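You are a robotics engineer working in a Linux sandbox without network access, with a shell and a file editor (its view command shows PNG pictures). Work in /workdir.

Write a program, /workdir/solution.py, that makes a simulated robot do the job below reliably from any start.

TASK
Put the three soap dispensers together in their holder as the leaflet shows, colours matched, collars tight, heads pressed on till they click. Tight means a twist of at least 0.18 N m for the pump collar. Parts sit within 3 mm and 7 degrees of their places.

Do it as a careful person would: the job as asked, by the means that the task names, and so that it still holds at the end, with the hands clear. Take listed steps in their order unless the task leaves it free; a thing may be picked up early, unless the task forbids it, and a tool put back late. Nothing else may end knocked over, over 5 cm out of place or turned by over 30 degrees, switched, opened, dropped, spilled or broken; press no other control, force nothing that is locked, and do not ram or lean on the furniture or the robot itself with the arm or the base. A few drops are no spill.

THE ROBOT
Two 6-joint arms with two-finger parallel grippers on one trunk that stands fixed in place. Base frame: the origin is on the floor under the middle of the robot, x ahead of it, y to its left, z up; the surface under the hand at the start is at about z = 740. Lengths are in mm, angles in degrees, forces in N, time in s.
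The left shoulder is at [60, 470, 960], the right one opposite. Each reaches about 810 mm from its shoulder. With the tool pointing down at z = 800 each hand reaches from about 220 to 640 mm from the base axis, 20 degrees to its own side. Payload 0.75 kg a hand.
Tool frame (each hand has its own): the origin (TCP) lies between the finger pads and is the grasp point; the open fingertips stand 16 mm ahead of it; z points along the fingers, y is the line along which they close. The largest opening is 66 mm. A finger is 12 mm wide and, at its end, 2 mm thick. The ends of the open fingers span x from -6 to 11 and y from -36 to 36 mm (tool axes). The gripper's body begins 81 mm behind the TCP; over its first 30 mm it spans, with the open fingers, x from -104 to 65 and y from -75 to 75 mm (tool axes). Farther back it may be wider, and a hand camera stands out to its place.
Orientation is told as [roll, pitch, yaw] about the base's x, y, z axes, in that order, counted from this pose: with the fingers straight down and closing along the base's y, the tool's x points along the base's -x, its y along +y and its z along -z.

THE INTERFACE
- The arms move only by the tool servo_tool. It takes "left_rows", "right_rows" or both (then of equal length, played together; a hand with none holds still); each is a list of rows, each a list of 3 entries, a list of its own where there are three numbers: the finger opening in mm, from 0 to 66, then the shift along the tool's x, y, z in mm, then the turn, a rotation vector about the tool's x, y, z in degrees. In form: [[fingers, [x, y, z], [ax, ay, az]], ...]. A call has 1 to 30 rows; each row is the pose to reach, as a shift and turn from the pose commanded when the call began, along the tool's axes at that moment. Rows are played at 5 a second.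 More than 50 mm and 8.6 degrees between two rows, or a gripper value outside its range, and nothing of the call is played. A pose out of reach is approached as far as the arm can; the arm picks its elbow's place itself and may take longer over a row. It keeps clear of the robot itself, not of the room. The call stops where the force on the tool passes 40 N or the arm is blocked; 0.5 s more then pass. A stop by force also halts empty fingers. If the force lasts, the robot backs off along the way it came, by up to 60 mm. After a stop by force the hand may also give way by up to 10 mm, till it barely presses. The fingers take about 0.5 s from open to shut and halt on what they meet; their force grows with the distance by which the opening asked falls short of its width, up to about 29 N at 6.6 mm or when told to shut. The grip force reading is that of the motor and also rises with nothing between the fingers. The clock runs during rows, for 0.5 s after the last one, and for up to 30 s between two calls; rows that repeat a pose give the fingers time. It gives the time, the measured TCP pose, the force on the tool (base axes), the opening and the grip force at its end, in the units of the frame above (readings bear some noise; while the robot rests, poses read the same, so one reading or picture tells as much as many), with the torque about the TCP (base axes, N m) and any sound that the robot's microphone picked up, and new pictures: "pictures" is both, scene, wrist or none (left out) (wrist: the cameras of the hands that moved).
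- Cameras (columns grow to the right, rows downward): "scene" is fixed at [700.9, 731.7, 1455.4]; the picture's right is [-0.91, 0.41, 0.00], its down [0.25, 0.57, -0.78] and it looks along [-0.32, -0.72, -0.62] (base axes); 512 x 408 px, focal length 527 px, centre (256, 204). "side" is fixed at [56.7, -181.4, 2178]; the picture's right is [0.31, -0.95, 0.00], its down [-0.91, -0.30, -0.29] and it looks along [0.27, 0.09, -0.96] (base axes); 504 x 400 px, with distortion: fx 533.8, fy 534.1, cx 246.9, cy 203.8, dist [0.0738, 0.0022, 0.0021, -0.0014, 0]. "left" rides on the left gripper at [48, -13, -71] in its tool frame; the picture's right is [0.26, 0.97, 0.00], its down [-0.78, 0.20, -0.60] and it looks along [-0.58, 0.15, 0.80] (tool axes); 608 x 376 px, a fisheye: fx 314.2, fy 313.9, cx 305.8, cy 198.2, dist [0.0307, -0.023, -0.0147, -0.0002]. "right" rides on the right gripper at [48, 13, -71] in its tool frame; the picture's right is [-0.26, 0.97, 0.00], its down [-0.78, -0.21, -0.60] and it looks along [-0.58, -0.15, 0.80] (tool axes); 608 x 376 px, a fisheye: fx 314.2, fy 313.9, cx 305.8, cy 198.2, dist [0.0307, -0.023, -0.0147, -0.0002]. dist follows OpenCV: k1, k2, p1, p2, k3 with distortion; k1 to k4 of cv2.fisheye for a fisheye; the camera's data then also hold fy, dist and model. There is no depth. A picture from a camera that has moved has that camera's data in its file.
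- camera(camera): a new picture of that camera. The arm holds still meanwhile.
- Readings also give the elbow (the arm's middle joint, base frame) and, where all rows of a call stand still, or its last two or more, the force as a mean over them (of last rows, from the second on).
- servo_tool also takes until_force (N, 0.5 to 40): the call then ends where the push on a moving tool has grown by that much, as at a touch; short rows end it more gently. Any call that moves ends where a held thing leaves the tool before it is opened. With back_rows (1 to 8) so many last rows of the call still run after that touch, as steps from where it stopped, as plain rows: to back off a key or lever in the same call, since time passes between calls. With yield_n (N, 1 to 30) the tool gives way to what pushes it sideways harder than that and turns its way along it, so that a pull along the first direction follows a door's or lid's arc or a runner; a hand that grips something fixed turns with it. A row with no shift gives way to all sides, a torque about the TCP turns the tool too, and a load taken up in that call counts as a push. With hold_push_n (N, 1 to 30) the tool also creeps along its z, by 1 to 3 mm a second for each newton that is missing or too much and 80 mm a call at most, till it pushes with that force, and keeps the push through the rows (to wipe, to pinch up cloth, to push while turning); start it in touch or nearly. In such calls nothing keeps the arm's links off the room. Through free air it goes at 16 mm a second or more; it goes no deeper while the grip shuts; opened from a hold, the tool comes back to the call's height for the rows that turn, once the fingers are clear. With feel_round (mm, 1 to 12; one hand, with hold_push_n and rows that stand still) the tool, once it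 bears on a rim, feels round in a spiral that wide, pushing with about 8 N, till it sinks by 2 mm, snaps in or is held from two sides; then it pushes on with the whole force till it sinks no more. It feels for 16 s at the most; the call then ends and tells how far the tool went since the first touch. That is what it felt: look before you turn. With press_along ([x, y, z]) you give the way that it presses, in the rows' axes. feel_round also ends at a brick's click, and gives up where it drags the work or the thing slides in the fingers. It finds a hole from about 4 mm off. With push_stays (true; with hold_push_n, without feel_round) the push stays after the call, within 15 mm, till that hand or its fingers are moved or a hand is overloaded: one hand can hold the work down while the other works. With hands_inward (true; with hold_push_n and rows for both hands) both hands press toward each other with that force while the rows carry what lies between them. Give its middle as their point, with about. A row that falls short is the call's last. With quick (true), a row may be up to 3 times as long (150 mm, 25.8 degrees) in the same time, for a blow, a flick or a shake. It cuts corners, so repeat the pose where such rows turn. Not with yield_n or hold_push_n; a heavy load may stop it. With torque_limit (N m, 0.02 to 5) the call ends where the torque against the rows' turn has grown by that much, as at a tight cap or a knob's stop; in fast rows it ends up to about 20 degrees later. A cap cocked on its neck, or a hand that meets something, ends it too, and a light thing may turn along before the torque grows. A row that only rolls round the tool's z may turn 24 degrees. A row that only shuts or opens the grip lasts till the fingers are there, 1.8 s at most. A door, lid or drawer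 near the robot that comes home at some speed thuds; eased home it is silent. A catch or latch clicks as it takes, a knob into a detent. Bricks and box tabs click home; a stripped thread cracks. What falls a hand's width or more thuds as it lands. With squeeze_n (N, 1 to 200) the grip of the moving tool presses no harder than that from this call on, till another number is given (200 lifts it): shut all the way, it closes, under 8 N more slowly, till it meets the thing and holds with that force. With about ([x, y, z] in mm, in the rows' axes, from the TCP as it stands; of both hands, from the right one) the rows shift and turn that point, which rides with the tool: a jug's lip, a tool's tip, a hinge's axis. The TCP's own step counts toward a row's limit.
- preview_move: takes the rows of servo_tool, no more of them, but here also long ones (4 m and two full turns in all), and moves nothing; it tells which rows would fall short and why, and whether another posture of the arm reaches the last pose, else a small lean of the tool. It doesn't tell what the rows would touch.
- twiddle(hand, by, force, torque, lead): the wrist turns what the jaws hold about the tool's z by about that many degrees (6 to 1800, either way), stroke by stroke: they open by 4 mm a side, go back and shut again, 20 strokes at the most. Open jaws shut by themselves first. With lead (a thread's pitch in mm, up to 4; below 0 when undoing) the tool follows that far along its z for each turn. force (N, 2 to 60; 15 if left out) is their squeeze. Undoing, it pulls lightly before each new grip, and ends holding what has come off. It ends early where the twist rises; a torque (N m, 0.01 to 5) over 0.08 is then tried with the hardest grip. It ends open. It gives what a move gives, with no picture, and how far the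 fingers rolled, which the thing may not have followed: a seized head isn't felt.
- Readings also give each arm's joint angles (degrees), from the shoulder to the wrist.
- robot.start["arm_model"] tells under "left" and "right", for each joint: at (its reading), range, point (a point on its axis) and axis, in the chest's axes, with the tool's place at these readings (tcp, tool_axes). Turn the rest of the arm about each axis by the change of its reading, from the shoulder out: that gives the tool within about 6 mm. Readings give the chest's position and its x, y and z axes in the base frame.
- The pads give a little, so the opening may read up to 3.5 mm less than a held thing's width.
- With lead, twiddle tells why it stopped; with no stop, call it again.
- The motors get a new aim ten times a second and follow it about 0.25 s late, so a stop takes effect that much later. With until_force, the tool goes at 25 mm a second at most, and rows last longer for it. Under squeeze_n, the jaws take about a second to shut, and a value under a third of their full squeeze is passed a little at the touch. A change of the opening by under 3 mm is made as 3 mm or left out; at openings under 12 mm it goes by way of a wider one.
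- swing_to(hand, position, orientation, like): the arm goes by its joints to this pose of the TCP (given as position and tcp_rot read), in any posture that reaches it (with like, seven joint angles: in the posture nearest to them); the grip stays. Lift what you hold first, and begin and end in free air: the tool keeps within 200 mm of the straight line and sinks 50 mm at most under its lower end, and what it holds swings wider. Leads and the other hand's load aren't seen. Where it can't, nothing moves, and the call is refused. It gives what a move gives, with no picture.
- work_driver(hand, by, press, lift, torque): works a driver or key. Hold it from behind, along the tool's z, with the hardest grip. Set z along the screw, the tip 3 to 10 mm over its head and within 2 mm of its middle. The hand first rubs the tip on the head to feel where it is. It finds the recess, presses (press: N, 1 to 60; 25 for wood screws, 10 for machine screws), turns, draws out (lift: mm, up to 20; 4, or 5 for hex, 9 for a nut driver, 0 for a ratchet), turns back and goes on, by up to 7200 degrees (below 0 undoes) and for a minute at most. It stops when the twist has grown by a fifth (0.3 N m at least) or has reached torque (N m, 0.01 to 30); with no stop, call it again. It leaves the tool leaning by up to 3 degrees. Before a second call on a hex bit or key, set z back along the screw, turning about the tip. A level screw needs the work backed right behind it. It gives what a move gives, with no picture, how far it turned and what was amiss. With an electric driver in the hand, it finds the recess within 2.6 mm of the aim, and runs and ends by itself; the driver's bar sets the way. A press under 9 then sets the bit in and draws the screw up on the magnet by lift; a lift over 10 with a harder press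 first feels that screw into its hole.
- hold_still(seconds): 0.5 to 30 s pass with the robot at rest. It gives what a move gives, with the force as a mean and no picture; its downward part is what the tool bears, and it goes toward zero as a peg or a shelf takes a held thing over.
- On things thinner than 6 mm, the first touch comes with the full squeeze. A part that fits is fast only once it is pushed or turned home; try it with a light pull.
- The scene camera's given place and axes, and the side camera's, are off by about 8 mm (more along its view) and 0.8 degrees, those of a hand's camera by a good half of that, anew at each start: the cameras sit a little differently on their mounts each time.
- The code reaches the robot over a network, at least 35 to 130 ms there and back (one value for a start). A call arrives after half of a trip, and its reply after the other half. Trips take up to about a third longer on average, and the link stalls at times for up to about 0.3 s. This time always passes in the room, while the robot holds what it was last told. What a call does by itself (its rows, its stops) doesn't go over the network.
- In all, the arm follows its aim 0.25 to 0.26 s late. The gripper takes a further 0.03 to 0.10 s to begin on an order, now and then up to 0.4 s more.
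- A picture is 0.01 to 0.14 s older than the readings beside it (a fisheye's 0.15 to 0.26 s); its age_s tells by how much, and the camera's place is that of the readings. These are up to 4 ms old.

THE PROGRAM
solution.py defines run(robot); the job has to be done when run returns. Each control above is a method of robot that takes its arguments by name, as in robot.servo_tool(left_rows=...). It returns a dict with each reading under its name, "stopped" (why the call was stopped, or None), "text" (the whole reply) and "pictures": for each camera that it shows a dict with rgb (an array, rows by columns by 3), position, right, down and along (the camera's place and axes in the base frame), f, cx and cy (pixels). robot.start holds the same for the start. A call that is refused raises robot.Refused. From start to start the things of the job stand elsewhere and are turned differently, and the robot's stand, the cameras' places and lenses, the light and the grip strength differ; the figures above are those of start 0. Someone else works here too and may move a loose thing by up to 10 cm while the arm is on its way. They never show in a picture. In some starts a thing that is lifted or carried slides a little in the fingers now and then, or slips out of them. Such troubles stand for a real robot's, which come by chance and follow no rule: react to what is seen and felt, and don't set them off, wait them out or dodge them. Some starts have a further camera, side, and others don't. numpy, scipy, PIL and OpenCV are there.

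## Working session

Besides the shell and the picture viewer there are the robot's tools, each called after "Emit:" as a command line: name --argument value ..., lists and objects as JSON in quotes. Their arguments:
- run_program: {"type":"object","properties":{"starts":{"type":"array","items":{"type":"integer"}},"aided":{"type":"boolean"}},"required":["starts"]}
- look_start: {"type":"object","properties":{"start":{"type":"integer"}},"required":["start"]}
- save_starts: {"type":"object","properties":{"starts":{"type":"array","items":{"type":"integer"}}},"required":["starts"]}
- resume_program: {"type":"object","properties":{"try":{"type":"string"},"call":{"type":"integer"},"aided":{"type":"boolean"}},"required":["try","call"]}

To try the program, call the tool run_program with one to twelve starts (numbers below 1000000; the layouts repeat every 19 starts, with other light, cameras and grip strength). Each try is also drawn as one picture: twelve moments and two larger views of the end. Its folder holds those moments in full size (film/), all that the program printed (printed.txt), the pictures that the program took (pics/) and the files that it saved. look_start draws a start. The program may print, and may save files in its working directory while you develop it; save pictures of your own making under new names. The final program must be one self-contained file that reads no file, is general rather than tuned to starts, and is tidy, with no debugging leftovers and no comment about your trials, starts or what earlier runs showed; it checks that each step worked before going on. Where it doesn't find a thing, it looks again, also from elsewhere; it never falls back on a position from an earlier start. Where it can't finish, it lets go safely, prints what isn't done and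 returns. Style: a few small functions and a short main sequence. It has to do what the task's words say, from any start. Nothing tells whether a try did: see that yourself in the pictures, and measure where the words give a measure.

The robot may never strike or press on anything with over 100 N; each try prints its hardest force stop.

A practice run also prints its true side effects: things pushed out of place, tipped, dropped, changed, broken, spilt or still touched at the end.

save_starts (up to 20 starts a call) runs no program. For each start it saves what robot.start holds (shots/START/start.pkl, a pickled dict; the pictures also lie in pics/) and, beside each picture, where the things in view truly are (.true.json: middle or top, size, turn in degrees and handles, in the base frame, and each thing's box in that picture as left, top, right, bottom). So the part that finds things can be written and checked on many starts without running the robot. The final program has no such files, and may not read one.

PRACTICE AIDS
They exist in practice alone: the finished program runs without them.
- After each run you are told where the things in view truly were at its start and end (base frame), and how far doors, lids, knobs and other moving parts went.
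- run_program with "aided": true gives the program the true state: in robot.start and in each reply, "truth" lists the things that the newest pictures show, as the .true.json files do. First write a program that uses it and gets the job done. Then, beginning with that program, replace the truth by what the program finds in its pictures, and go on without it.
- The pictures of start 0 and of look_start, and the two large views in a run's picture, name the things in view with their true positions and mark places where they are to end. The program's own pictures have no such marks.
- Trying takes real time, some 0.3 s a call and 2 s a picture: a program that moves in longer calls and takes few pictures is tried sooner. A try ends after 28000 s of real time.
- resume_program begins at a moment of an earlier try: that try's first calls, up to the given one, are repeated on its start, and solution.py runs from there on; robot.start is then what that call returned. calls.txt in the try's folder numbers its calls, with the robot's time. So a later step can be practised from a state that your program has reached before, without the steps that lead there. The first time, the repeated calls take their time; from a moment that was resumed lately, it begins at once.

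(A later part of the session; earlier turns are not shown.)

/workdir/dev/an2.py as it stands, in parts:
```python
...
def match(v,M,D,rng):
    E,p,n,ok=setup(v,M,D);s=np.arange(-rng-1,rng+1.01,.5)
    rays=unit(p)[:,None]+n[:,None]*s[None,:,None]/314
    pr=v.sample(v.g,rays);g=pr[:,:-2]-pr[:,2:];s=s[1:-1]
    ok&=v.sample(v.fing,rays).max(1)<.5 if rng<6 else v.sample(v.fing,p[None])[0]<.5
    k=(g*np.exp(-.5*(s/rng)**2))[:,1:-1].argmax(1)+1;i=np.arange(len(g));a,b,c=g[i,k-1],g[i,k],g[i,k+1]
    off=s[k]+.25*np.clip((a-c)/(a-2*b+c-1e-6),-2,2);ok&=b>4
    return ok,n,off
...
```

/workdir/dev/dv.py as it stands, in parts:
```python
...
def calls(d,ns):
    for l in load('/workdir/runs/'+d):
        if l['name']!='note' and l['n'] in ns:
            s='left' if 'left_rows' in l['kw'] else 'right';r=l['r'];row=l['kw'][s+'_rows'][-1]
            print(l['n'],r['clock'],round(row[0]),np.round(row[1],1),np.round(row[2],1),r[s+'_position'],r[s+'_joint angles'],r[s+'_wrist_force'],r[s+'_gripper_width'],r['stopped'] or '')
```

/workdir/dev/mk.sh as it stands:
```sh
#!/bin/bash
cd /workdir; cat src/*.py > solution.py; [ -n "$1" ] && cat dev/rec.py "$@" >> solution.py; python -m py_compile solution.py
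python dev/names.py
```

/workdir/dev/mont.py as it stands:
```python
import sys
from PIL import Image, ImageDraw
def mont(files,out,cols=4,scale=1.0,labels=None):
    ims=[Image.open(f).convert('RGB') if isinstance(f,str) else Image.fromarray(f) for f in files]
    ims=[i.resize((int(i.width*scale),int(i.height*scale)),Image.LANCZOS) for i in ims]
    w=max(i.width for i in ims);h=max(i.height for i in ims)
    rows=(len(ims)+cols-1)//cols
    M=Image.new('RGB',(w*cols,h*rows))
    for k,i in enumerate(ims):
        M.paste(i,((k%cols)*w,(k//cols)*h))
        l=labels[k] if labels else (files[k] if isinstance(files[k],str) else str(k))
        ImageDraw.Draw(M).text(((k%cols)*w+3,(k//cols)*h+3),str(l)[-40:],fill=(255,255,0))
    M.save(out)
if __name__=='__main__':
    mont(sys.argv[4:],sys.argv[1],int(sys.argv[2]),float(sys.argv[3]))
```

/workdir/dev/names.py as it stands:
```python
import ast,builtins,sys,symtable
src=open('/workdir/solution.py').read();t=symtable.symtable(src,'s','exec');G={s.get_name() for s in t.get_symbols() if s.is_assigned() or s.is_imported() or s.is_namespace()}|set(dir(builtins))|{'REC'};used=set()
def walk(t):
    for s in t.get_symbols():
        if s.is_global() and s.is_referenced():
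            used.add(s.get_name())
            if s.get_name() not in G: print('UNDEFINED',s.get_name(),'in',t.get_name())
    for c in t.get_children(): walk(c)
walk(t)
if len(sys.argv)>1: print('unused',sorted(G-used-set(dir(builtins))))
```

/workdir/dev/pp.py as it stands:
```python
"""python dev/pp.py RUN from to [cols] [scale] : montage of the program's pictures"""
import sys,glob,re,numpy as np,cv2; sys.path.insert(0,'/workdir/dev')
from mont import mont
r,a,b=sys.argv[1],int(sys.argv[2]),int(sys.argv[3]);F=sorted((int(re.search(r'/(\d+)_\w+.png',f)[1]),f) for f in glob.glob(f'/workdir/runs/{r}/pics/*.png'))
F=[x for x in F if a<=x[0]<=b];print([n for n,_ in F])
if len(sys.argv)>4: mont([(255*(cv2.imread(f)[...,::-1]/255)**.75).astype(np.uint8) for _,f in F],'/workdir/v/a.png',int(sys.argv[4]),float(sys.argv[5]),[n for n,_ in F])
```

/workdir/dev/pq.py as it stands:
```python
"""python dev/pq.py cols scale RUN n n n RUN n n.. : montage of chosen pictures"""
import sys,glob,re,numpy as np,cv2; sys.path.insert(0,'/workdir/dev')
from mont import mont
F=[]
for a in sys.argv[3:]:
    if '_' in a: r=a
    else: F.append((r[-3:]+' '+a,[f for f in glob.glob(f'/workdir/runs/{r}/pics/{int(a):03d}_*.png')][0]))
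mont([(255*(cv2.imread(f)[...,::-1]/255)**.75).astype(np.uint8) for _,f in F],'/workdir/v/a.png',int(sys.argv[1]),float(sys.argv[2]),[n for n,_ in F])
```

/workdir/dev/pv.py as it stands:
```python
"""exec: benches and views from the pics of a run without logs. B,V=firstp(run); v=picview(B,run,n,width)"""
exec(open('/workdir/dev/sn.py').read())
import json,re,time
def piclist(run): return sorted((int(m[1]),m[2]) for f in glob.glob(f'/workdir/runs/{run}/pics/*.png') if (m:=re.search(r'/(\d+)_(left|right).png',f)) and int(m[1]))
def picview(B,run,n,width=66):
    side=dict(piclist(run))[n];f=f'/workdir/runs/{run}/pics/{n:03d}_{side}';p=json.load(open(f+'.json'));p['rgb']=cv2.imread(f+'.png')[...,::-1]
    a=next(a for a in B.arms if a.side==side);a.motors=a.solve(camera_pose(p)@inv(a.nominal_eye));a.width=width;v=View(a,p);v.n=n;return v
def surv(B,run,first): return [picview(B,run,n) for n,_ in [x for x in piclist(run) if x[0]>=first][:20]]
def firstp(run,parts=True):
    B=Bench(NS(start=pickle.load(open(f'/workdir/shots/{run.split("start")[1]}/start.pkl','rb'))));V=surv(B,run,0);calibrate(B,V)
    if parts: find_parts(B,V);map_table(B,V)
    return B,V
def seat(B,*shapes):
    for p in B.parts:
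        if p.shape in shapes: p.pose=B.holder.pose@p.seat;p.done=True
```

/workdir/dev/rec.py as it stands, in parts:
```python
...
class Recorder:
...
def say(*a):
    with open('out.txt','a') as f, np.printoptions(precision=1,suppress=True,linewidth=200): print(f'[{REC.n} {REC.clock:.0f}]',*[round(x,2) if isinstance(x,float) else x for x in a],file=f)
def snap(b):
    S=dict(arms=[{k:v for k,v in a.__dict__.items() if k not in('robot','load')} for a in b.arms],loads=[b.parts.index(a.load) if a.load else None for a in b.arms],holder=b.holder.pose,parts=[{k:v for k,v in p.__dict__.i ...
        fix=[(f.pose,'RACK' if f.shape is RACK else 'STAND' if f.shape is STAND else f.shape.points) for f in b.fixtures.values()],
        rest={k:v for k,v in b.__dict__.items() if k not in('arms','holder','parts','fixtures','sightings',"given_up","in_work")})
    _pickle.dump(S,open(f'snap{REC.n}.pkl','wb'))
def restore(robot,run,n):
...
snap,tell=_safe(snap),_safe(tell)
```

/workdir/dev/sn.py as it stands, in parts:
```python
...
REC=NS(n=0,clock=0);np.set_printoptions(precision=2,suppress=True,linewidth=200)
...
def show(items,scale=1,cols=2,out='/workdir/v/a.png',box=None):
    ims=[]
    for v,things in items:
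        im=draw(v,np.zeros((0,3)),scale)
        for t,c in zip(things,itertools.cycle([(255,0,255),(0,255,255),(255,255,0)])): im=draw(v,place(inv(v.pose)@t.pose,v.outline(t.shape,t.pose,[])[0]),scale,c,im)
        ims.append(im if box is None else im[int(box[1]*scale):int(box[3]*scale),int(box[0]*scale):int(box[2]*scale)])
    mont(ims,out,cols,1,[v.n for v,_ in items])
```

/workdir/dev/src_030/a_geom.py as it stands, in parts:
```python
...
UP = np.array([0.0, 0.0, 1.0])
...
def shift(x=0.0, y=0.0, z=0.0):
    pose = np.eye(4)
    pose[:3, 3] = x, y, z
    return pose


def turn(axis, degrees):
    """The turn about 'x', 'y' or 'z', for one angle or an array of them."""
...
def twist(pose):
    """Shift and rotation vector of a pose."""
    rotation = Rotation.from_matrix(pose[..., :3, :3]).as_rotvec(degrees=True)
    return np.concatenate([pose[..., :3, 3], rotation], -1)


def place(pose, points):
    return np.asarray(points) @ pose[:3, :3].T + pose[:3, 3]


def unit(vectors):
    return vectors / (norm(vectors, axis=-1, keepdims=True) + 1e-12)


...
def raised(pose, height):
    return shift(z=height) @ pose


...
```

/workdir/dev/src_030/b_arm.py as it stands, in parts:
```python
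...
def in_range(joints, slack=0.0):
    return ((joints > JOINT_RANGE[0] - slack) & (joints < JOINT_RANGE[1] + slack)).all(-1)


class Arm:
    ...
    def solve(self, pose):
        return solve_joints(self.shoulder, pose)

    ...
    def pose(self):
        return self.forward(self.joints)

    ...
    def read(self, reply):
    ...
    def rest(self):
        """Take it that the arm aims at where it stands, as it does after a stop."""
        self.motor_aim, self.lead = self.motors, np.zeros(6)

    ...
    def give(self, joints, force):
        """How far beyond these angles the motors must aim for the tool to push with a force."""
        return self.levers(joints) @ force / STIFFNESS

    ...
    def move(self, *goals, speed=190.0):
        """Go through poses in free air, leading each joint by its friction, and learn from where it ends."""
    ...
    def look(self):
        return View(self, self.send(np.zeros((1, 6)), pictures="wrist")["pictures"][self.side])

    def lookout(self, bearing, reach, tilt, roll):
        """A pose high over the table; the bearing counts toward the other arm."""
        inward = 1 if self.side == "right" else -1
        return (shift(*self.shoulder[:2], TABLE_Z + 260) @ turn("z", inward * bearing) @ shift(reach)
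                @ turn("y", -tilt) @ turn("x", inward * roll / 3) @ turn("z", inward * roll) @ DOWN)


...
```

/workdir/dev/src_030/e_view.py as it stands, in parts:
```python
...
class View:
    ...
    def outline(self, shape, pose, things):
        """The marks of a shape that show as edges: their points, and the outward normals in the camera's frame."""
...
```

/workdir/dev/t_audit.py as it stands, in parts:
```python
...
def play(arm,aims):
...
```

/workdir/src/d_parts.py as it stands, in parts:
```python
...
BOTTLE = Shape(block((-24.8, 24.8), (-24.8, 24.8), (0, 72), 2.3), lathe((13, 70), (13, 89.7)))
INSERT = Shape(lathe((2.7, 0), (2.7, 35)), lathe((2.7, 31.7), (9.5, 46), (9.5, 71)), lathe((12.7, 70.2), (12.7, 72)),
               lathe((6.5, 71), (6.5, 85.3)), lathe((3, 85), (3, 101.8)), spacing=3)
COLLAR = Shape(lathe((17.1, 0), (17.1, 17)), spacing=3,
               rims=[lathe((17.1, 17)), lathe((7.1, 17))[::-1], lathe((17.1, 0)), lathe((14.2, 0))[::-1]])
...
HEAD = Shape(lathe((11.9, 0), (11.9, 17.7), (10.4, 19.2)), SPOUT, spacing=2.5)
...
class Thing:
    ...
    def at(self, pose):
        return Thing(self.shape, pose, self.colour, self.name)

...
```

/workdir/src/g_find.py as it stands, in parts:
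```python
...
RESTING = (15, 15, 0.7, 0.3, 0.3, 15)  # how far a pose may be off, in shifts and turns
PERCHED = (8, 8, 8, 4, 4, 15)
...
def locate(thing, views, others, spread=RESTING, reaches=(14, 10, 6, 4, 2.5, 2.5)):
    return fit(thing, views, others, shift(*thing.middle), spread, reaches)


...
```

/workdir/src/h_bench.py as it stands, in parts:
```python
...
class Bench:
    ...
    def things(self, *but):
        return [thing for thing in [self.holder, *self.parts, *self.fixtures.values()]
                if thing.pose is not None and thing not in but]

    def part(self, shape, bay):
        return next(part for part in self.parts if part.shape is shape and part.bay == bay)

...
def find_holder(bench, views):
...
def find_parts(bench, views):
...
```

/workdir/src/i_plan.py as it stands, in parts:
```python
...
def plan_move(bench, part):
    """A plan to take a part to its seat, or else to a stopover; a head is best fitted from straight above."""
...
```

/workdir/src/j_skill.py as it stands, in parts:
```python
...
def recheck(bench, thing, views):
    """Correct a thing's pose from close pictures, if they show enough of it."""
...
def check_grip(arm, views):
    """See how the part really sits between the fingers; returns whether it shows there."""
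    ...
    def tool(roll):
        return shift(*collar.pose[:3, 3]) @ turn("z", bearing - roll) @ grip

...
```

```bash
cd /workdir && cat > dev/hd2.py <<'E'
import glob,re,sys,numpy as np
num=lambda s:[float(x) for x in re.findall(r'-?\d+\.?\d*(?:e-?\d+)?',s)]
for R in sys.argv[1:]:
 for f in sorted(glob.glob(f'/workdir/runs/{R}_*/out.txt')):
    cur='';out=[];rim=[0,0,0];d=None
    for l in open(f):
        m=re.match(r'\[(\d+) \d+\] +(\w+) ?(.*)',l)
        if not m: continue
        n,k,r=m.groups()
        if k=='INSTALL': cur=r
        if 'head' not in cur: continue
        if k=='grasp': lean=num(r)[0]
        if k=='rim': rim=num(r)
        if k=='down': d=num(r);out=[f.split('/')[3][2:].replace('_start','/'),n,f'L{lean:.0f} rim {rim[0]:.1f} {rim[1]:.1f} dn {d[0]:.1f} {d[1]:.1f} z{d[2]:.1f} F{d[5]:.0f} |']
        if k=='press' and d:
            x=num(r);out.append(f'{d[2]+x[3]:.0f}')
            if 'True' in r or r.startswith('48'): print(*out,f'| xy {d[0]+x[1]:.0f} {d[1]+x[2]:.0f} F{x[6]:.0f}','' if 'True' in r else 'NO');d=None
E
python dev/hd2.py 026 033 034
```

```text
6/26 777 L0 rim -0.4 0.4 dn -0.0 0.4 z5.3 F10 | 5 5 4 4 3 -0 | xy -0 -1 F22 
6/26 855 L0 rim 0.5 -0.3 dn 1.0 0.9 z6.5 F9 | 6 6 5 5 0 | xy 0 -0 F19 
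6/26 900 L0 rim 0.3 -0.3 dn 0.9 0.3 z5.8 F12 | 6 5 5 4 2 -2 -3 | xy -0 -0 F20 
6/27 788 L0 rim -0.0 0.5 dn -0.0 -0.7 z4.9 F8 | 5 4 3 2 -2 | xy -1 1 F17 
6/27 849 L0 rim -0.2 -0.4 dn 0.8 1.3 z5.9 F11 | 5 5 5 0 | xy 0 1 F16 
6/27 936 L0 rim 0.2 -0.2 dn 0.9 0.9 z6.6 F10 | 6 6 5 5 4 0 | xy 0 0 F20 
6/28 881 L0 rim 0.2 0.9 dn 0.7 -2.2 z8.3 F7 | 6 6 5 4 4 0 | xy 0 1 F21 
6/28 955 L0 rim -0.7 0.2 dn 0.3 0.9 z7.8 F11 | 6 6 5 4 0 | xy -0 -0 F18 
6/28 1001 L0 rim 1.0 0.1 dn 1.8 0.1 z8.4 F8 | 8 7 6 6 5 1 | xy 2 -0 F20 
6/29 873 L0 rim -0.9 1.1 dn 1.3 -1.1 z5.8 F8 | 6 4 4 4 -0 | xy 1 1 F18 
6/29 919 L0 rim 1.2 -0.0 dn 0.6 0.8 z4.2 F9 | 4 3 3 -1 | xy 0 -0 F15 
6/29 964 L0 rim -0.1 -0.2 dn 1.0 1.0 z6.1 F8 | 5 4 3 3 2 -1 | xy 1 -0 F20 
6/36 804 L0 rim 0.3 -0.2 dn 0.8 0.5 z5.5 F8 | 5 5 4 3 -1 | xy 0 1 F17 
6/36 849 L0 rim -0.0 -0.1 dn 0.0 0.9 z5.5 F11 | 5 5 4 4 -1 | xy -1 0 F18 
6/36 890 L0 rim -0.4 0.1 dn 0.5 1.0 z5.5 F10 | 5 5 4 4 -0 | xy -0 0 F18 
6/39 852 L0 rim -0.4 -0.1 dn 0.5 0.7 z6.1 F9 | 6 6 5 4 0 | xy 0 0 F20 
6/39 924 L0 rim 0.2 0.1 dn 0.6 1.2 z8.9 F12 | 7 7 6 6 3 2 | xy -0 -0 F20 
6/39 965 L0 rim 0.1 0.4 dn 0.5 1.2 z10.0 F11 | 8 8 7 7 6 2 | xy -0 -1 F17 
6/40 855 L0 rim 0.2 -0.4 dn 0.5 -0.6 z6.9 F8 | 6 5 4 4 3 -1 | xy -0 1 F21 
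6/40 900 L0 rim -0.1 0.2 dn 0.6 0.9 z5.6 F11 | 5 5 4 0 | xy -0 0 F17 
6/40 942 L0 rim 0.0 -0.2 dn 0.3 0.4 z6.3 F10 | 6 5 5 4 0 | xy -1 0 F18 
6/44 806 L0 rim 0.1 0.6 dn 1.0 0.7 z6.7 F10 | 5 4 4 3 -1 | xy 0 0 F17 
6/44 852 L0 rim 0.4 0.5 dn 1.3 0.7 z5.2 F13 | 5 5 4 -0 | xy -0 0 F15 
6/44 898 L0 rim 0.3 -0.2 dn 1.1 0.9 z5.7 F13 | 6 5 5 5 4 0 | xy -1 -0 F18 
6/56 834 L0 rim 0.7 -0.4 dn 0.7 0.7 z5.7 F11 | 6 5 4 4 -0 | xy 0 0 F20 
6/56 906 L0 rim -0.1 0.3 dn 0.9 1.5 z6.1 F15 | 6 6 5 5 0 | xy 1 0 F21 
6/56 946 L0 rim -0.4 0.2 dn 0.1 1.7 z9.0 F11 | 8 8 6 6 5 2 -3 -4 | xy -1 -2 F23 
6/61 874 L20 rim -0.7 0.3 dn 1.0 1.4 z5.6 F8 | 5 5 4 4 3 -1 | xy 0 2 F20 
6/61 934 L0 rim -0.5 0.2 dn 0.2 1.1 z5.8 F10 | 4 4 3 3 -2 | xy -0 -1 F18 
6/61 977 L0 rim 0.1 0.1 dn 0.8 0.4 z4.9 F9 | 4 4 3 -1 | xy 0 -0 F15 
6/70 935 L0 rim -0.0 0.1 dn 0.5 -1.0 z8.6 F7 | 7 6 6 5 1 | xy 1 1 F18 
6/70 982 L0 rim -0.4 -0.6 dn 1.2 1.2 z6.0 F9 | 4 4 3 2 2 -2 | xy 1 1 F22 
6/70 1043 L0 rim -0.7 -0.6 dn 1.5 1.7 z5.9 F10 | 5 5 4 4 -0 | xy 0 1 F20 
6/71 966 L1 rim -0.3 -0.3 dn 0.6 -0.8 z6.5 F10 | 6 6 5 5 1 | xy -0 -0 F19 
6/71 1034 L0 rim -0.3 0.4 dn 0.2 0.7 z5.4 F9 | 5 5 4 4 -1 | xy -0 -0 F18 
6/71 1087 L40 rim -0.4 0.2 dn 1.0 -1.7 z8.6 F6 | 8 7 6 5 4 1 | xy 1 -2 F19 
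3/103 774 L0 rim 0.3 0.5 dn 0.6 -0.1 z5.5 F3 | 4 4 3 2 -0 -5 -7 | xy -0 2 F24 
3/103 838 L0 rim -0.8 -0.7 dn 0.5 2.0 z6.4 F12 | 6 6 5 4 2 -5 -13 | xy -2 -1 F17 
3/103 897 L0 rim -0.1 0.3 dn 0.6 0.4 z5.8 F12 | 5 5 5 4 0 | xy -0 -0 F18 
3/110 1298 L0 rim -0.3 -0.3 dn 0.9 1.2 z7.8 F13 | 6 6 5 5 4 0 | xy 0 0 F21 
3/114 785 L10 rim -0.0 0.2 dn 0.8 1.5 z6.0 F7 | 4 4 3 -1 | xy 0 2 F16 
3/114 885 L0 rim 0.2 0.6 dn 0.7 0.6 z5.3 F8 | 4 4 4 3 -1 | xy 0 0 F18 
3/114 932 L0 rim -0.3 -0.0 dn 0.4 0.3 z4.6 F8 | 4 4 3 2 -2 | xy 0 -0 F19 
3/16 733 L0 rim -0.9 0.2 dn 0.4 0.6 z5.6 F11 | 6 6 5 4 4 0 | xy 0 -0 F21 
3/16 779 L0 rim 0.2 -0.1 dn 0.7 0.8 z8.0 F8 | 7 6 6 5 1 | xy -0 -0 F18 
3/16 826 L0 rim -0.3 0.1 dn 0.4 0.7 z7.6 F8 | 6 6 5 4 4 -0 | xy -0 -0 F22 
3/30 953 L0 rim -0.0 1.0 dn 1.3 -1.1 z5.5 F9 | 5 4 4 -1 | xy 0 -0 F15 
3/30 995 L0 rim 1.3 -1.4 dn -0.2 0.1 z5.6 F6 | 4 4 3 2 2 -2 | xy -0 -1 F20 
3/30 1072 L0 rim 0.1 0.0 dn 0.9 1.0 z5.5 F10 | 4 4 3 2 2 -3 | xy 0 -1 F18 
3/35 766 L0 rim 0.1 -0.1 dn 0.3 0.4 z5.5 F8 | 5 4 4 0 | xy -0 -0 F13 
3/35 808 L0 rim 0.1 -0.0 dn 0.5 0.3 z5.7 F6 | 5 5 4 0 | xy 0 -0 F14 
3/35 856 L0 rim -1.2 -0.1 dn 1.2 1.0 z6.9 F9 | 6 5 4 3 1 -2 | xy -0 -0 F19 
4/103 836 L30 rim 0.2 0.3 dn 0.5 0.5 z9.5 F4 | 6 6 6 5 1 | xy 0 -2 F20 
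4/103 886 L20 rim -0.6 -0.3 dn 1.2 2.8 z8.5 F10 | 7 6 5 4 3 -8 | xy -4 -1 F18 
4/103 948 L30 rim 0.2 -0.1 dn 1.2 1.6 z5.7 F11 | 5 4 4 4 -1 | xy -1 0 F17 
4/110 974 L10 rim -0.1 -0.0 dn 0.0 -0.5 z9.9 F0 | 8 6 6 5 1 | xy 0 -0 F19 
4/110 1019 L20 rim 0.8 -1.3 dn 1.9 -2.6 z9.1 F10 | 8 6 5 4 0 | xy 0 -1 F21 
4/110 1062 L30 rim -0.2 0.3 dn 0.0 1.1 z8.1 F10 | 8 5 5 5 4 0 | xy -1 -2 F20 
4/19 919 L10 rim 0.0 0.1 dn 0.3 0.9 z7.1 F10 | 6 4 4 4 3 -1 | xy -0 -0 F21 
4/19 972 L20 rim -0.4 1.3 dn 1.2 -0.6 z7.4 F8 | 5 4 4 -0 | xy 0 1 F18 
4/19 1018 L30 rim 0.1 0.1 dn 1.3 2.0 z7.3 F8 | 6 5 4 3 -0 | xy -2 0 F16 
4/23 933 L20 rim -0.2 0.7 dn 0.9 1.8 z7.2 F9 | 6 4 4 4 3 -1 | xy -1 1 F20 
4/23 1006 L30 rim 0.5 -0.1 dn 0.0 0.9 z7.1 F8 | 6 5 4 4 3 -2 | xy 0 -1 F21 
4/23 1082 L0 rim 0.1 -0.2 dn 1.1 0.0 z5.1 F7 | 4 3 3 3 -2 | xy 1 1 F18 
4/31 899 L10 rim -1.3 -0.9 dn 1.5 1.3 z5.5 F7 | 4 3 2 -2 | xy 1 0 F17 
4/31 949 L30 rim -0.4 -0.4 dn 0.6 -0.1 z5.8 F7 | 4 4 3 3 -0 -7 | xy -3 -1 F18 
4/31 1029 L30 rim -0.4 -0.6 dn 0.5 1.8 z6.3 F11 | 5 4 3 2 -2 | xy 0 -1 F18 
4/33 929 L10 rim 0.2 1.2 dn 1.0 1.5 z7.7 F6 | 5 4 4 -1 | xy -0 0 F17 
4/33 976 L30 rim -0.1 -0.1 dn 0.6 1.8 z6.9 F8 | 7 5 4 4 3 -1 | xy 0 -0 F21 
4/33 1024 L40 rim 0.2 0.2 dn 0.7 -2.0 z8.7 F5 | 6 6 4 4 0 | xy 0 0 F22 
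4/52 987 L20 rim -0.5 -0.2 dn 0.7 1.5 z6.2 F7 | 4 4 4 4 3 -1 | xy 0 0 F23 
4/52 1032 L30 rim 0.3 0.2 dn 1.0 1.9 z6.8 F8 | 6 4 4 3 3 -1 | xy 0 -1 F22 
4/52 1083 L40 rim 0.2 0.6 dn 0.9 -1.2 z8.1 F7 | 6 5 5 4 1 | xy -0 0 F19 
4/71 992 L20 rim 0.0 0.3 dn 0.7 2.0 z6.6 F10 | 5 3 3 3 -2 | xy -0 -0 F20 
4/71 1040 L30 rim -0.3 0.9 dn 0.9 1.0 z6.0 F9 | 5 4 4 3 3 -1 | xy 0 -1 F23 
4/71 1088 L40 rim 1.2 0.4 dn 1.0 -1.5 z8.4 F6 | 6 5 5 4 0 | xy -0 -0 F22 
```

```bash
cd /workdir && cat dev/r.sh dev/o.sh; ls dev | tr '\n' ' '; echo; grep -E '^\[(83[0-9]|84[0-9]|85[0-9]) ' runs/033_start103/out.txt | cut -c1-170;  grep -E 'head' -A14 runs/033_start110/out.txt | grep -E 'down|rim|TRUE|TROUBLE' | head -8 | cut -c1-170; cat dev/x_lean.py; grep -h "TRUE.*head" runs/0[012]*/out.txt | awk '{print}' | python -c "
import sys,re
for l in sys.stdin:
    x=[float(v) for v in re.findall(r'-?\d+\.?\d*',l)]
    if x[4]>133.5: print(l.strip())
" | head -20
```

```text
#!/bin/bash
# dev/r.sh RUN from to [grep -v pattern]
/workdir/dev/o.sh $1 | awk -F'[][ ]' -v a=$2 -v b=$3 '$2>=a && $2<=b' | grep -v -e ' g ' -e glided -e "${4:-XXXX}" | cut -c1-140
#!/bin/bash
# compact view of out.txt
sed -E 's/([0-9]\.[0-9])[0-9]+( |\])/\1\2/g; s/ +/ /g; s/\[ /[/g; s/ \]/]/g; s/ \[\]//' /workdir/runs/$1/out.txt
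an1.py an2.py an3.py base0.py cal.pkl cal0.pkl cal1.pkl cal13.pkl cal3.pkl cover.py crop4.py dims.py ds.py dv.py ed.py end.py final.py final_027.py final_031.py final_035.py fing.py fing2.py fing3.py gaps.py gl.py hand.py hd.py hd2.py lg.py mk.sh mock.py mont.py mv.py names.py o.sh pl.py pp.py pq.py pv.py r.sh rec.py replay.py rp.py sn.py src_026 src_030 st.py t2.py t_audit.py t_cal.py t_fall.py t_find.py t_first.py t_map.py t_mock.py t_plan.py t_ret.py t_sag.py t_stiff.py t_stock.py t_sync.py t_z.py vis0.py x_a.py x_col.py x_drop.py x_fine.py x_head.py x_lean.py x_lib.py x_main.py x_med.py x_plate.py x_survey.py 
[830 1357]     g -1.71 [0.9 0.8 0. ] 0 [-5.6 -7.2  0.8]
[830 1357]    glided 0 -1.71 1.18 0
[830 1357] rim [-0.8 -0.7  9.8]
[830 1357]     g 4.79 [0.9 0.8 0. ] 0.0 [-5.6 -7.2  0.8]
[831 1358]     g 4.41 [0.7 0.6 0. ] 0.73 [-6.  -8.2  0.2]
[832 1359]     g 3.99 [0.5 0.3 0. ] 1.4 [-3.7 -6.3  2.4]
[833 1360]     g 3.49 [0.5 0.1 0. ] 1.9 [-4.4 -7.6  2.8]
[834 1361]     g 3.36 [-0.5 -1.   0. ] 3.13 [-0.9 -1.2  5.1]
[835 1362]     g 3.34 [-0.6 -1.3  0. ] 4.6 [-1.3 -3.1  4.8]
[836 1363]     g 3.12 [-1.4 -2.4  0. ] 5.67 [0.8 0.7 7.3]
[837 1364]     g 1.43 [-0.4 -2.   0. ] 3.77 [ 2.6  2.4 11.3]
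[838 1365]     g 1.43 [-0.7 -2.2  0. ] 5.27 [ 3.7  3.8 11.5]
[838 1365]    glided 0 1.43 2.26 5.27
[838 1365] down [0.5 2.  6.4] [ 3.7  3.8 11.5]
[839 1367] press 12 [-0.  -0.1 -0.2] [-0.8 -1.5  8.2] False 22.8
[840 1368] press 16 [ 0.  -1.1 -0.7] [ 1.2  1.1 12.9] False 22.8
[841 1370] press 20 [-0.2 -1.3 -1.7] [ 2.7  3.2 18.2] False 22.8
[842 1371] press 24 [-0.4 -1.5 -2. ] [-3.  -5.5 18.4] False 22.8
[843 1372] press 28 [-0.5 -1.3 -4.2] [-1.4 -1.1 20.2] False 23.0
[844 1374] press 32 [ -1.6  -2.2 -11.8] [-1.9 -2.7 18.1] False 23.0
[845 1375] press 36 [ -3.   -3.  -19.2] [ 1.7  3.8 17.4] True 21.4
[849 1381]    track pump head (green) 0 0 0 0.62 0.7
[849 1381]    track pump head (green) 0 0 20 0.78 0.81
[849 1381] recheck pump head (green) [ 0.1  0.5 -0.3  0.  -0.  18.2]
[851 1390]    track pump head (green) 0 0 0 0.91 0.96
[851 1390] recheck pump head (green) [-0.3 -0.9  0.3  0.  -0.1  0. ]
[851 1390] skew 18.21 0.02
[852 1392]     g 12.01 [ 0.  -0.9  0. ] 0.0 [-0.2  1.   3. ]
[853 1394]     g 9.11 [ 0.2 -0.4  0. ] 0 [-0.1  0.8  2.6]
[854 1394]     g 6.03 [-0.   0.3  0. ] 0 [1.6 1.7 2.2]
[855 1396]     g 3.36 [0.2 0.7 0. ] 0 [-3.2 -4.1  1.1]
[856 1396]     g 3.35 [-0.1  0.2  0. ] 1.48 [-0.5 -1.8  1.4]
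[857 1398]     g 1.14 [-0.3 -0.4  0. ] 0 [0.1 0.8 1.8]
[858 1399]     g -0.17 [-0.3 -0.6 -0. ] 0 [0.8 1.5 1.7]
[859 1400]     g -1.35 [ 0.  -0.1  0. ] 0 [1.8 3.3 1. ]
[859 1400]    glided 0 -1.35 0.06 0
[1077 1860] TROUBLE the pump head (orange) is not where it should be 

_plan_move,_close_on,_count=plan_move,close_on,itertools.count()
def plan_move(bench,part):
    if part.shape is HEAD and not part.mishaps:
        keep=GRIPS[HEAD];GRIPS[HEAD]=[g for g in keep if lean(g[0])>{'orange':9,'green':19,'blue':29}[part.bay]]
        plan=seat_planner(bench,part,bench.things(part),bench.holder.pose,MAKESHIFT,2.0)(part.pose) or plan_stopover(bench,part,bench.holder.pose)
        GRIPS[HEAD]=keep
        if plan: return plan
    return _plan_move(bench,part)
def close_on(arm,tool,width):
    if width==34 and next(_count)==9: raise Trouble('meddled')
    _close_on(arm,tool,width)
[463 731] TRUE green pump head [ -5.6   3.2 140. ] [871.0, 890.0] 0.0 0
[477 745] TRUE green pump head [ -4.4   2.3 140. ] [870.0, 889.0] 0.0 0
[490 759] TRUE green pump head [ -1.6   3.8 139. ] [870.0, 889.0] 0.0 0
[504 774] TRUE green pump head [ -2.6   3.6 139. ] [870.0, 889.0] 0.0 0
[947 1551] TRUE green pump head [ -0.1   4.  140. ] [870.0, 890.0] 0.0 1
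[1006 1638] TRUE blue pump head [ 78.9   3.8 139. ] [869.0, 889.0] 0.0 0
[848 1434] TRUE orange pump head [-81.2   2.7 139. ] [869.0, 889.0] -4.0 1
[900 1520] TRUE green pump head [ -0.6   4.  140. ] [870.0, 889.0] 1.0 1
[953 1602] TRUE blue pump head [ 78.6   1.  139. ] [869.0, 889.0] 0.0 1
[779 1225] TRUE orange pump head [-80.9   4.  141. ] [870.0, 891.0] -1.0 2
[829 1296] TRUE green pump head [ -1.3   1.8 140. ] [870.0, 890.0] 0.0 1
[883 1376] TRUE blue pump head [ 79.5   3.9 140. ] [870.0, 890.0] 0.0 2
[860 1304] TRUE orange pump head [-79.1   2.6 141. ] [871.0, 891.0] 0.0 1
[914 1378] TRUE green pump head [ -0.1   3.  141. ] [871.0, 890.0] 0.0 0
[999 1500] TRUE blue pump head [ 78.9   4.4 140. ] [870.0, 890.0] 0.0 1
[845 1588] TRUE orange pump head [-79.    2.8 141. ] [871.0, 890.0] 0.0 1
[895 1661] TRUE green pump head [  1.1   2.  140. ] [870.0, 890.0] 1.0 0
[928 1541] TRUE orange pump head [-80.    3.4 140. ] [871.0, 890.0] 0.0 0
[992 1636] TRUE green pump head [ -1.   1. 139.] [869.0, 890.0] -3.0 3
[1047 1723] TRUE blue pump head [ 80.1   3.6 139. ] [869.0, 890.0] 0.0 2
```

```bash
cd /workdir && python - <<'E'
import glob,re,numpy as np
for f in sorted(glob.glob('runs/03[15]_*/calls.txt')+glob.glob('runs/027_*/calls.txt')):
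    t=np.array([float(l.split()[1]) for l in open(f)]);d=np.diff(t)
    s=''.join('g' if .95<x<1.25 else 'p' if 1.3<x<2.35 else 'l' if x<=.95 else 'm' for x in d)
    print(f.split('/')[1],[(m.start()+len(m[1])+2,len(m[2])-3) for m in re.finditer(r'(g{5,})(p{6,})l',s)])
E
```

```text
027_start100 [(935, 5)]
027_start101 []
027_start102 []
027_start103 [(826, 6), (900, 5), (1008, 6)]
027_start104 [(819, 6), (894, 6), (941, 6)]
027_start105 []
027_start106 []
027_start107 [(864, 5), (937, 6), (1012, 5)]
027_start110 []
027_start111 [(791, 6), (835, 5)]
027_start114 [(985, 5)]
027_start117 []
031_start200 [(831, 4), (875, 6), (918, 7)]
031_start201 []
031_start202 []
031_start203 []
031_start204 [(1062, 5)]
031_start205 [(972, 4)]
031_start206 [(770, 6), (817, 5)]
031_start207 []
031_start208 []
031_start209 []
031_start210 []
031_start211 [(821, 4), (866, 6), (910, 5)]
035_start212 []
035_start213 []
035_start214 []
035_start215 [(762, 6)]
035_start216 []
035_start217 []
035_start218 [(876, 6), (947, 6)]
035_start219 []
035_start220 [(899, 10), (1131, 5), (1177, 5)]
035_start221 []
035_start222 []
035_start223 [(1003, 4), (1046, 10), (1324, 4)]
```

```bash
cd /workdir && cat > dev/x_peek.py <<'E'

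def run(robot):
    robot=Recorder(robot);S=robot.start
    print({k:v for k,v in S.items() if k.split('_')[-1] in('position','rot','force','width')})
    for side in('right','left'):
        r=robot.camera(camera=side)
        for t in r.get('truth',[]):
            if 'head' in t['name'] or 'collar' in t['name']: print(side,t['name'],t['centre'],t['foot_top_z'],t['yaw'],t['tilt'])
E
dev/mk.sh dev/x_peek.py
```

```text
(no output)
```

Emit:
resume_program --try "035_start220" --call 898 --aided true

```text
start 220: the program ran to its end; ended at 1470 s after 2 calls; force stops 0; side effects: ds head rinse is still touched; picture: runs/037_start220/film.png
truly, at the start (base frame, mm): cream holder middle [509.0, 85.0, 757.0], turned -112.0 degrees; orange bottle middle [426.0, 293.0, 785.0], turned -143.0 degrees; pump insert middle [466.0, -143.0, 803.0], turned 106.0 degrees; orange name plate middle [298.0, 131.0, 761.0], turned -99.0 degrees; green bottle middle [507.0, 383.0, 785.0], turned 62.0 degrees; pump insert middle [479.0, -186.0, 803.0], turned 106.0 degrees; green name plate middle [319.0, 261.0, 761.0], turned -99.0 degrees; blue bottle middle [298.0, 455.0, 785.0], turned -12.0 degrees; pump insert middle [491.0, -230.0, 803.0], turned 106.0 degrees; blue name plate middle [308.0, 196.0, 761.0], turned -99.0 degrees; pump collar middle [347.0, -274.0, 748.0], turned -29.0 degrees; orange pump head middle [278.0, -259.0, 749.0], turned -154.0 degrees; pump collar middle [271.0, -161.0, 748.0], turned 21.0 degrees; green pump head middle [369.0, -177.0, 749.0], turned -123.0 degrees; pump collar middle [577.0, -169.0, 748.0], turned 28.0 degrees; blue pump head middle [690.0, -285.0, 749.0], turned 24.0 degrees
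truly, at the end (base frame, mm): cream holder middle [363.0, -19.0, 757.0], turned -111.0 degrees; orange bottle middle [405.0, 51.0, 795.0], turned -111.0 degrees; pump insert middle [406.0, 51.0, 821.0], turned 130.0 degrees; orange name plate middle [298.0, 131.0, 761.0], turned -99.0 degrees; green bottle middle [376.0, -23.0, 796.0], turned 69.0 degrees; pump insert middle [377.0, -23.0, 822.0], turned 133.0 degrees; green name plate middle [319.0, 261.0, 761.0], turned -99.0 degrees; blue bottle middle [347.0, -99.0, 795.0], turned 159.0 degrees; pump insert middle [347.0, -98.0, 821.0], turned 132.0 degrees; blue name plate middle [308.0, 196.0, 761.0], turned -99.0 degrees; pump collar middle [347.0, -99.0, 837.0], turned -8.0 degrees; orange pump head middle [317.0, -343.0, 749.0], turned -151.0 degrees; pump collar middle [377.0, -22.0, 838.0], turned -7.0 degrees; green pump head middle [365.0, -19.0, 882.0], turned -112.0 degrees; pump collar middle [405.0, 51.0, 837.0], turned -31.0 degrees; blue pump head middle [690.0, -285.0, 749.0], turned 24.0 degrees
{'left_position': [306.1, 515.7, 1002.7], 'left_tcp_rot': [4.8, 4.5, 10.5], 'left_wrist_force': [4.8, 0.9, 1.5], 'left_gripper_width': 65.9, 'left_grasp_force': 0.0, 'right_position': [381.0, -27.6, 891.6], 'right_tcp_rot': [-1.0, -0.3, -20.0], 'right_wrist_force': [1.0, 2.0, 8.8], 'right_gripper_width': 22.3, 'right_grasp_force': 29.1}
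right pump collar [347.0, -99.0, 837.0] [828.0, 845.0] -8.0 0
right orange pump head [317.0, -343.0, 749.0] [740.0, 759.0] -151.0 0
right pump collar [377.0, -22.0, 838.0] [828.0, 847.0] -7.0 2
right green pump head [365.0, -19.0, 882.0] [872.0, 892.0] -112.0 1
right pump collar [405.0, 51.0, 837.0] [828.0, 845.0] -31.0 0
right blue pump head [690.0, -285.0, 749.0] [740.0, 759.0] 24.0 0
left pump collar [347.0, -99.0, 837.0] [828.0, 845.0] -8.0 0
left orange pump head [317.0, -343.0, 749.0] [740.0, 759.0] -151.0 0
left pump collar [377.0, -22.0, 838.0] [828.0, 847.0] -7.0 2
left green pump head [365.0, -19.0, 882.0] [872.0, 892.0] -112.0 1
left pump collar [405.0, 51.0, 837.0] [828.0, 845.0] -31.0 0
left blue pump head [690.0, -285.0, 749.0] [740.0, 759.0] 24.0 0
```

```bash
cd /workdir; ls runs/037_start220/pics; cat > /tmp/b220.py <<'E'
exec(open('/workdir/dev/pv.py').read())
run='035_start220'
B,V=firstp(run)
V2=surv(B,run,887)
B.holder.pose=shift(363,-19,740)@turn('z',-111.5)
seat(B,BOTTLE,INSERT,COLLAR)
find_holder(B,V2);find_parts(B,V2)
h=B.part(HEAD,'green')
v=picview(B,run,928,44);recheck(B,h,[v])
arm,grip,width,goal=plan_move(B,h);arm.grip=grip;arm.load=h
vs=[picview(B,run,n,22.3) for n in (941,943)]
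print(check_grip(arm,vs),twist(inv(grip)@arm.grip))
c=B.part(COLLAR,'green');recheck(B,c,vs);print('collar',twist(c.pose))
n=piclist('037_start220')[0][0]
w=picview(B,'037_start220',n,22.3)
print('head at',twist(w.tool@inv(arm.grip)))
for sp in (RESTING,PERCHED): p,s=locate(c,[w],B.things(c,h),sp);print('collar now',place(p,[0,0,17]),s,len(w.outline(COLLAR,p,B.things(c,h))[0]))
g=arm.grip;check_grip(arm,[w]);print(twist(w.tool@inv(arm.grip)))
arm.opening=0
import os;os.chdir('/workdir/runs/035_start220');REC.n=898;snap(B)
show([(w,[h.at(w.tool@inv(g)),c.at(p)])],3,1,box=(150,0,450,260))
E
python /tmp/b220.py
```

```text
961_right.json
961_right.png
962_left.json
962_left.png
True [-0.66  0.78  0.6  -0.1   0.3  -0.38]
collar [ 377.2   -23.71  827.53   -0.01    0.01 -110.58]
head at [ 377.54  -22.26  871.71    0.24    0.16 -111.24]
collar now [379.35 -20.79 844.54] 0.75 24
collar now [378.47 -20.68 848.13] 0.8695652173913043 23
[ 377.41  -22.15  871.91    0.32    1.03 -110.65]
```

View /workdir/v/a.png

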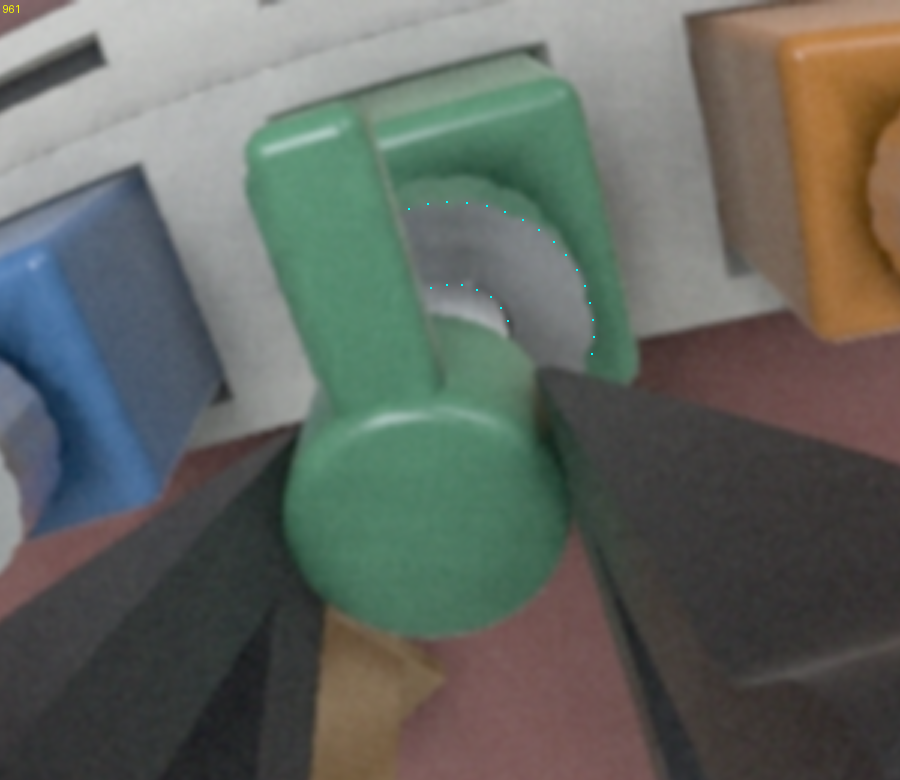

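```bash
cd /workdir && cat > dev/x_pk.py <<'E'

def peek(arm,tag,colour='green'):
    v=arm.look();T=REC.truth
    h=[t for t in T if colour+' pump head' in t['name']]
    if h:
        h=h[0];c=min([t for t in T if 'collar' in t['name']],key=lambda t:norm(np.subtract(t['centre'],h['centre'])))
        ax=np.add(h['centre'][:2],10.7*turn('z',h['yaw'])[:2,1])
        say('PEEK',tag,(arm.pose@inv(arm.grip))[:3,3],arm.force,arm.width,'head',ax,h['foot_top_z'],h['tilt'],'collar',c['centre'],c['tilt'],arm.clicked)
    else: say('PEEK',tag,'no head')
    return v
E
cat > dev/x_p1.py <<'E'

def run(robot):
    robot=Recorder(robot);b=restore(robot,'035_start220',898)
    for a in b.arms: a.read(robot.start);a.rest()
    arm,left=b.arms;arm.motor_aim=arm.motors+arm.give(arm.joints,-14*UP)
    joints=arm.joints;P=arm.pose
    for force in range(12,50,4):
        arm.play(np.linspace(arm.aim, joints + arm.give(joints, -force * UP), 4));peek(arm,force)
        if (arm.pose-P)[2,3]<-11 or arm.clicked: break
    arm.move(raised(P,6),speed=50);peek(arm,'up')
    arm.move(raised(P,40),speed=50);peek(arm,'up')
    if not arm.clicked:
        arm.move(arm.lookout(*(48, 560, 50, 0)))
        H=place(arm.pose,[2.5,0,20]);best=None
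        for be,re,ti,ro,dz in itertools.product(range(20,70,4),range(380,680,20),range(0,80,10),(-60,0,60),(-60,-30,0)):
            g=raised(left.lookout(be,re,ti,ro)@turn('z',150),dz);c=g@left.eye;d=place(inv(c),H)
            if in_range(left.solve(g)) and 150<norm(d)<200 and unit(d)[2]>.85 and g[1,3]>H[1]+70:
                s=unit(c[:3,3]-H)@arm.pose[:3,2]
                if best is None or s>best[0]: best=s,g
        say(best)
        if best: left.move(best[1]);left.look()
        robot.camera(camera='scene')
E
dev/mk.sh dev/x_pk.py dev/x_p1.py
```

```text
(no output)
```

Emit:
resume_program --try "035_start220" --call 898 --aided true

```text
start 220: the program ran to its end; ended at 1509 s after 25 calls; force stops 0; side effects: ds head rinse is still touched; picture: runs/038_start220/film.png
truly, at the start (base frame, mm): cream holder middle [509.0, 85.0, 757.0], turned -112.0 degrees; orange bottle middle [426.0, 293.0, 785.0], turned -143.0 degrees; pump insert middle [466.0, -143.0, 803.0], turned 106.0 degrees; orange name plate middle [298.0, 131.0, 761.0], turned -99.0 degrees; green bottle middle [507.0, 383.0, 785.0], turned 62.0 degrees; pump insert middle [479.0, -186.0, 803.0], turned 106.0 degrees; green name plate middle [319.0, 261.0, 761.0], turned -99.0 degrees; blue bottle middle [298.0, 455.0, 785.0], turned -12.0 degrees; pump insert middle [491.0, -230.0, 803.0], turned 106.0 degrees; blue name plate middle [308.0, 196.0, 761.0], turned -99.0 degrees; pump collar middle [347.0, -274.0, 748.0], turned -29.0 degrees; orange pump head middle [278.0, -259.0, 749.0], turned -154.0 degrees; pump collar middle [271.0, -161.0, 748.0], turned 21.0 degrees; green pump head middle [369.0, -177.0, 749.0], turned -123.0 degrees;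 pump collar middle [577.0, -169.0, 748.0], turned 28.0 degrees; blue pump head middle [690.0, -285.0, 749.0], turned 24.0 degrees
truly, at the end (base frame, mm): cream holder middle [363.0, -19.0, 757.0], turned -111.0 degrees; orange bottle middle [405.0, 51.0, 795.0], turned -111.0 degrees; pump insert middle [406.0, 51.0, 821.0], turned 130.0 degrees; orange name plate middle [298.0, 131.0, 761.0], turned -99.0 degrees; green bottle middle [293.0, 36.0, 775.0], turned -21.0 degrees; pump insert middle [270.0, 45.0, 765.0], turned -101.0 degrees; green name plate middle [319.0, 261.0, 761.0], turned -99.0 degrees; blue bottle middle [347.0, -99.0, 795.0], turned 159.0 degrees; pump insert middle [347.0, -98.0, 821.0], turned 132.0 degrees; blue name plate middle [308.0, 196.0, 761.0], turned -99.0 degrees; pump collar middle [347.0, -99.0, 837.0], turned -8.0 degrees; orange pump head middle [317.0, -343.0, 749.0], turned -151.0 degrees; pump collar middle [256.0, 50.0, 759.0], turned 64.0 degrees; green pump head middle [426.0, -65.0, 992.0], turned -41.0 degrees; pump collar middle [405.0, 51.0, 837.0], turned -31.0 degrees; blue pump head middle [690.0, -285.0, 749.0], turned 24.0 degrees
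```

```bash
cd /workdir && R=$(ls runs | tail -1); dev/o.sh $R | cut -c1-200; ls runs/$R/pics | grep png | tr '\n' ' '; python dev/pp.py $R 900 2000 4 0.6
```

```text
[900 1472] PEEK 12 [377.4 -21.9 871.7] [3.2 4.7 8.8] 22.3 head [374.9 -23.] [872.0, 892.0] 1 collar [377.0, -22.0, 838.0] 2 False
[902 1474] PEEK 16 [376.6 -23.6 871.7] [-3. -4.3 6.8] 22.3 head [373.9 -25.] [872.0, 892.0] 1 collar [376.0, -23.0, 837.0] 1 False
[904 1476] PEEK 20 [376.7 -23.8 871.5] [-3.3 -5.6 11.7] 22.3 head [374.9 -25.] [872.0, 891.0] 0 collar [377.0, -23.0, 837.0] 1 False
[906 1478] PEEK 24 [377. -23.7 871.5] [-1.5 -0.9 18.1] 22.3 head [374.9 -25.] [872.0, 891.0] 0 collar [377.0, -23.0, 837.0] 1 False
[908 1481] PEEK 28 [376.5 -24.5 871.4] [-6.9 -8.5 18.6] 22.3 head [373.9 -26.] [872.0, 891.0] 1 collar [376.0, -24.0, 837.0] 0 False
[910 1483] PEEK 32 [376.9 -24. 871.4] [-2.1 -4.4 23.4] 22.3 head [374.9 -25.] [872.0, 891.0] 0 collar [377.0, -23.0, 837.0] 0 False
[912 1485] PEEK 36 [376.1 -25.1 869.1] [-4. -6.6 24.6] 22.3 head [374. -25.8] [869.0, 892.0] 5 collar [376.0, -23.0, 837.0] 0 False
[914 1488] PEEK 40 [374. -26.8 846.1] [5.8 8.3 14.2] 18.4 head [370.2 -26.3] [844.0, 892.0] 47 collar [375.0, -26.0, 837.0] 1 False
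[916 1491] PEEK up [379.5 -18.9 883.9] [2.8 5.2 -3.1] 18.4 head [375.2 -20.3] [882.0, 929.0] 49 collar [379.0, -20.0, 875.0] 1 False
[918 1494] PEEK up [377.3 -21.4 916.4] [-1.9 -1.6 -3.6] 18.4 head [373.2 -22.1] [915.0, 962.0] 48 collar [377.0, -22.0, 908.0] 1 False
[919 1499] (np.float64(0.4383558632408869), array([[0.5, 0.5, 0.8, 462.8],
 [0.9, -0.4, -0.3, 81.1],
 [0.2, 0.8, -0.6, 970.],
 [0. , 0. , 0. , 1.]]))
963_right.png 965_right.png 967_right.png 969_right.png 971_right.png 973_right.png 975_right.png 977_right.png 979_right.png 981_right.png 985_left.png 986_scene.png [963, 965, 967, 969, 971, 973, 975, 977, 979, 981, 985, 986]
```

```bash
cd /workdir && python dev/pq.py 2 1.1 038_start220 973 977 979 985
```

```text
(no output)
```

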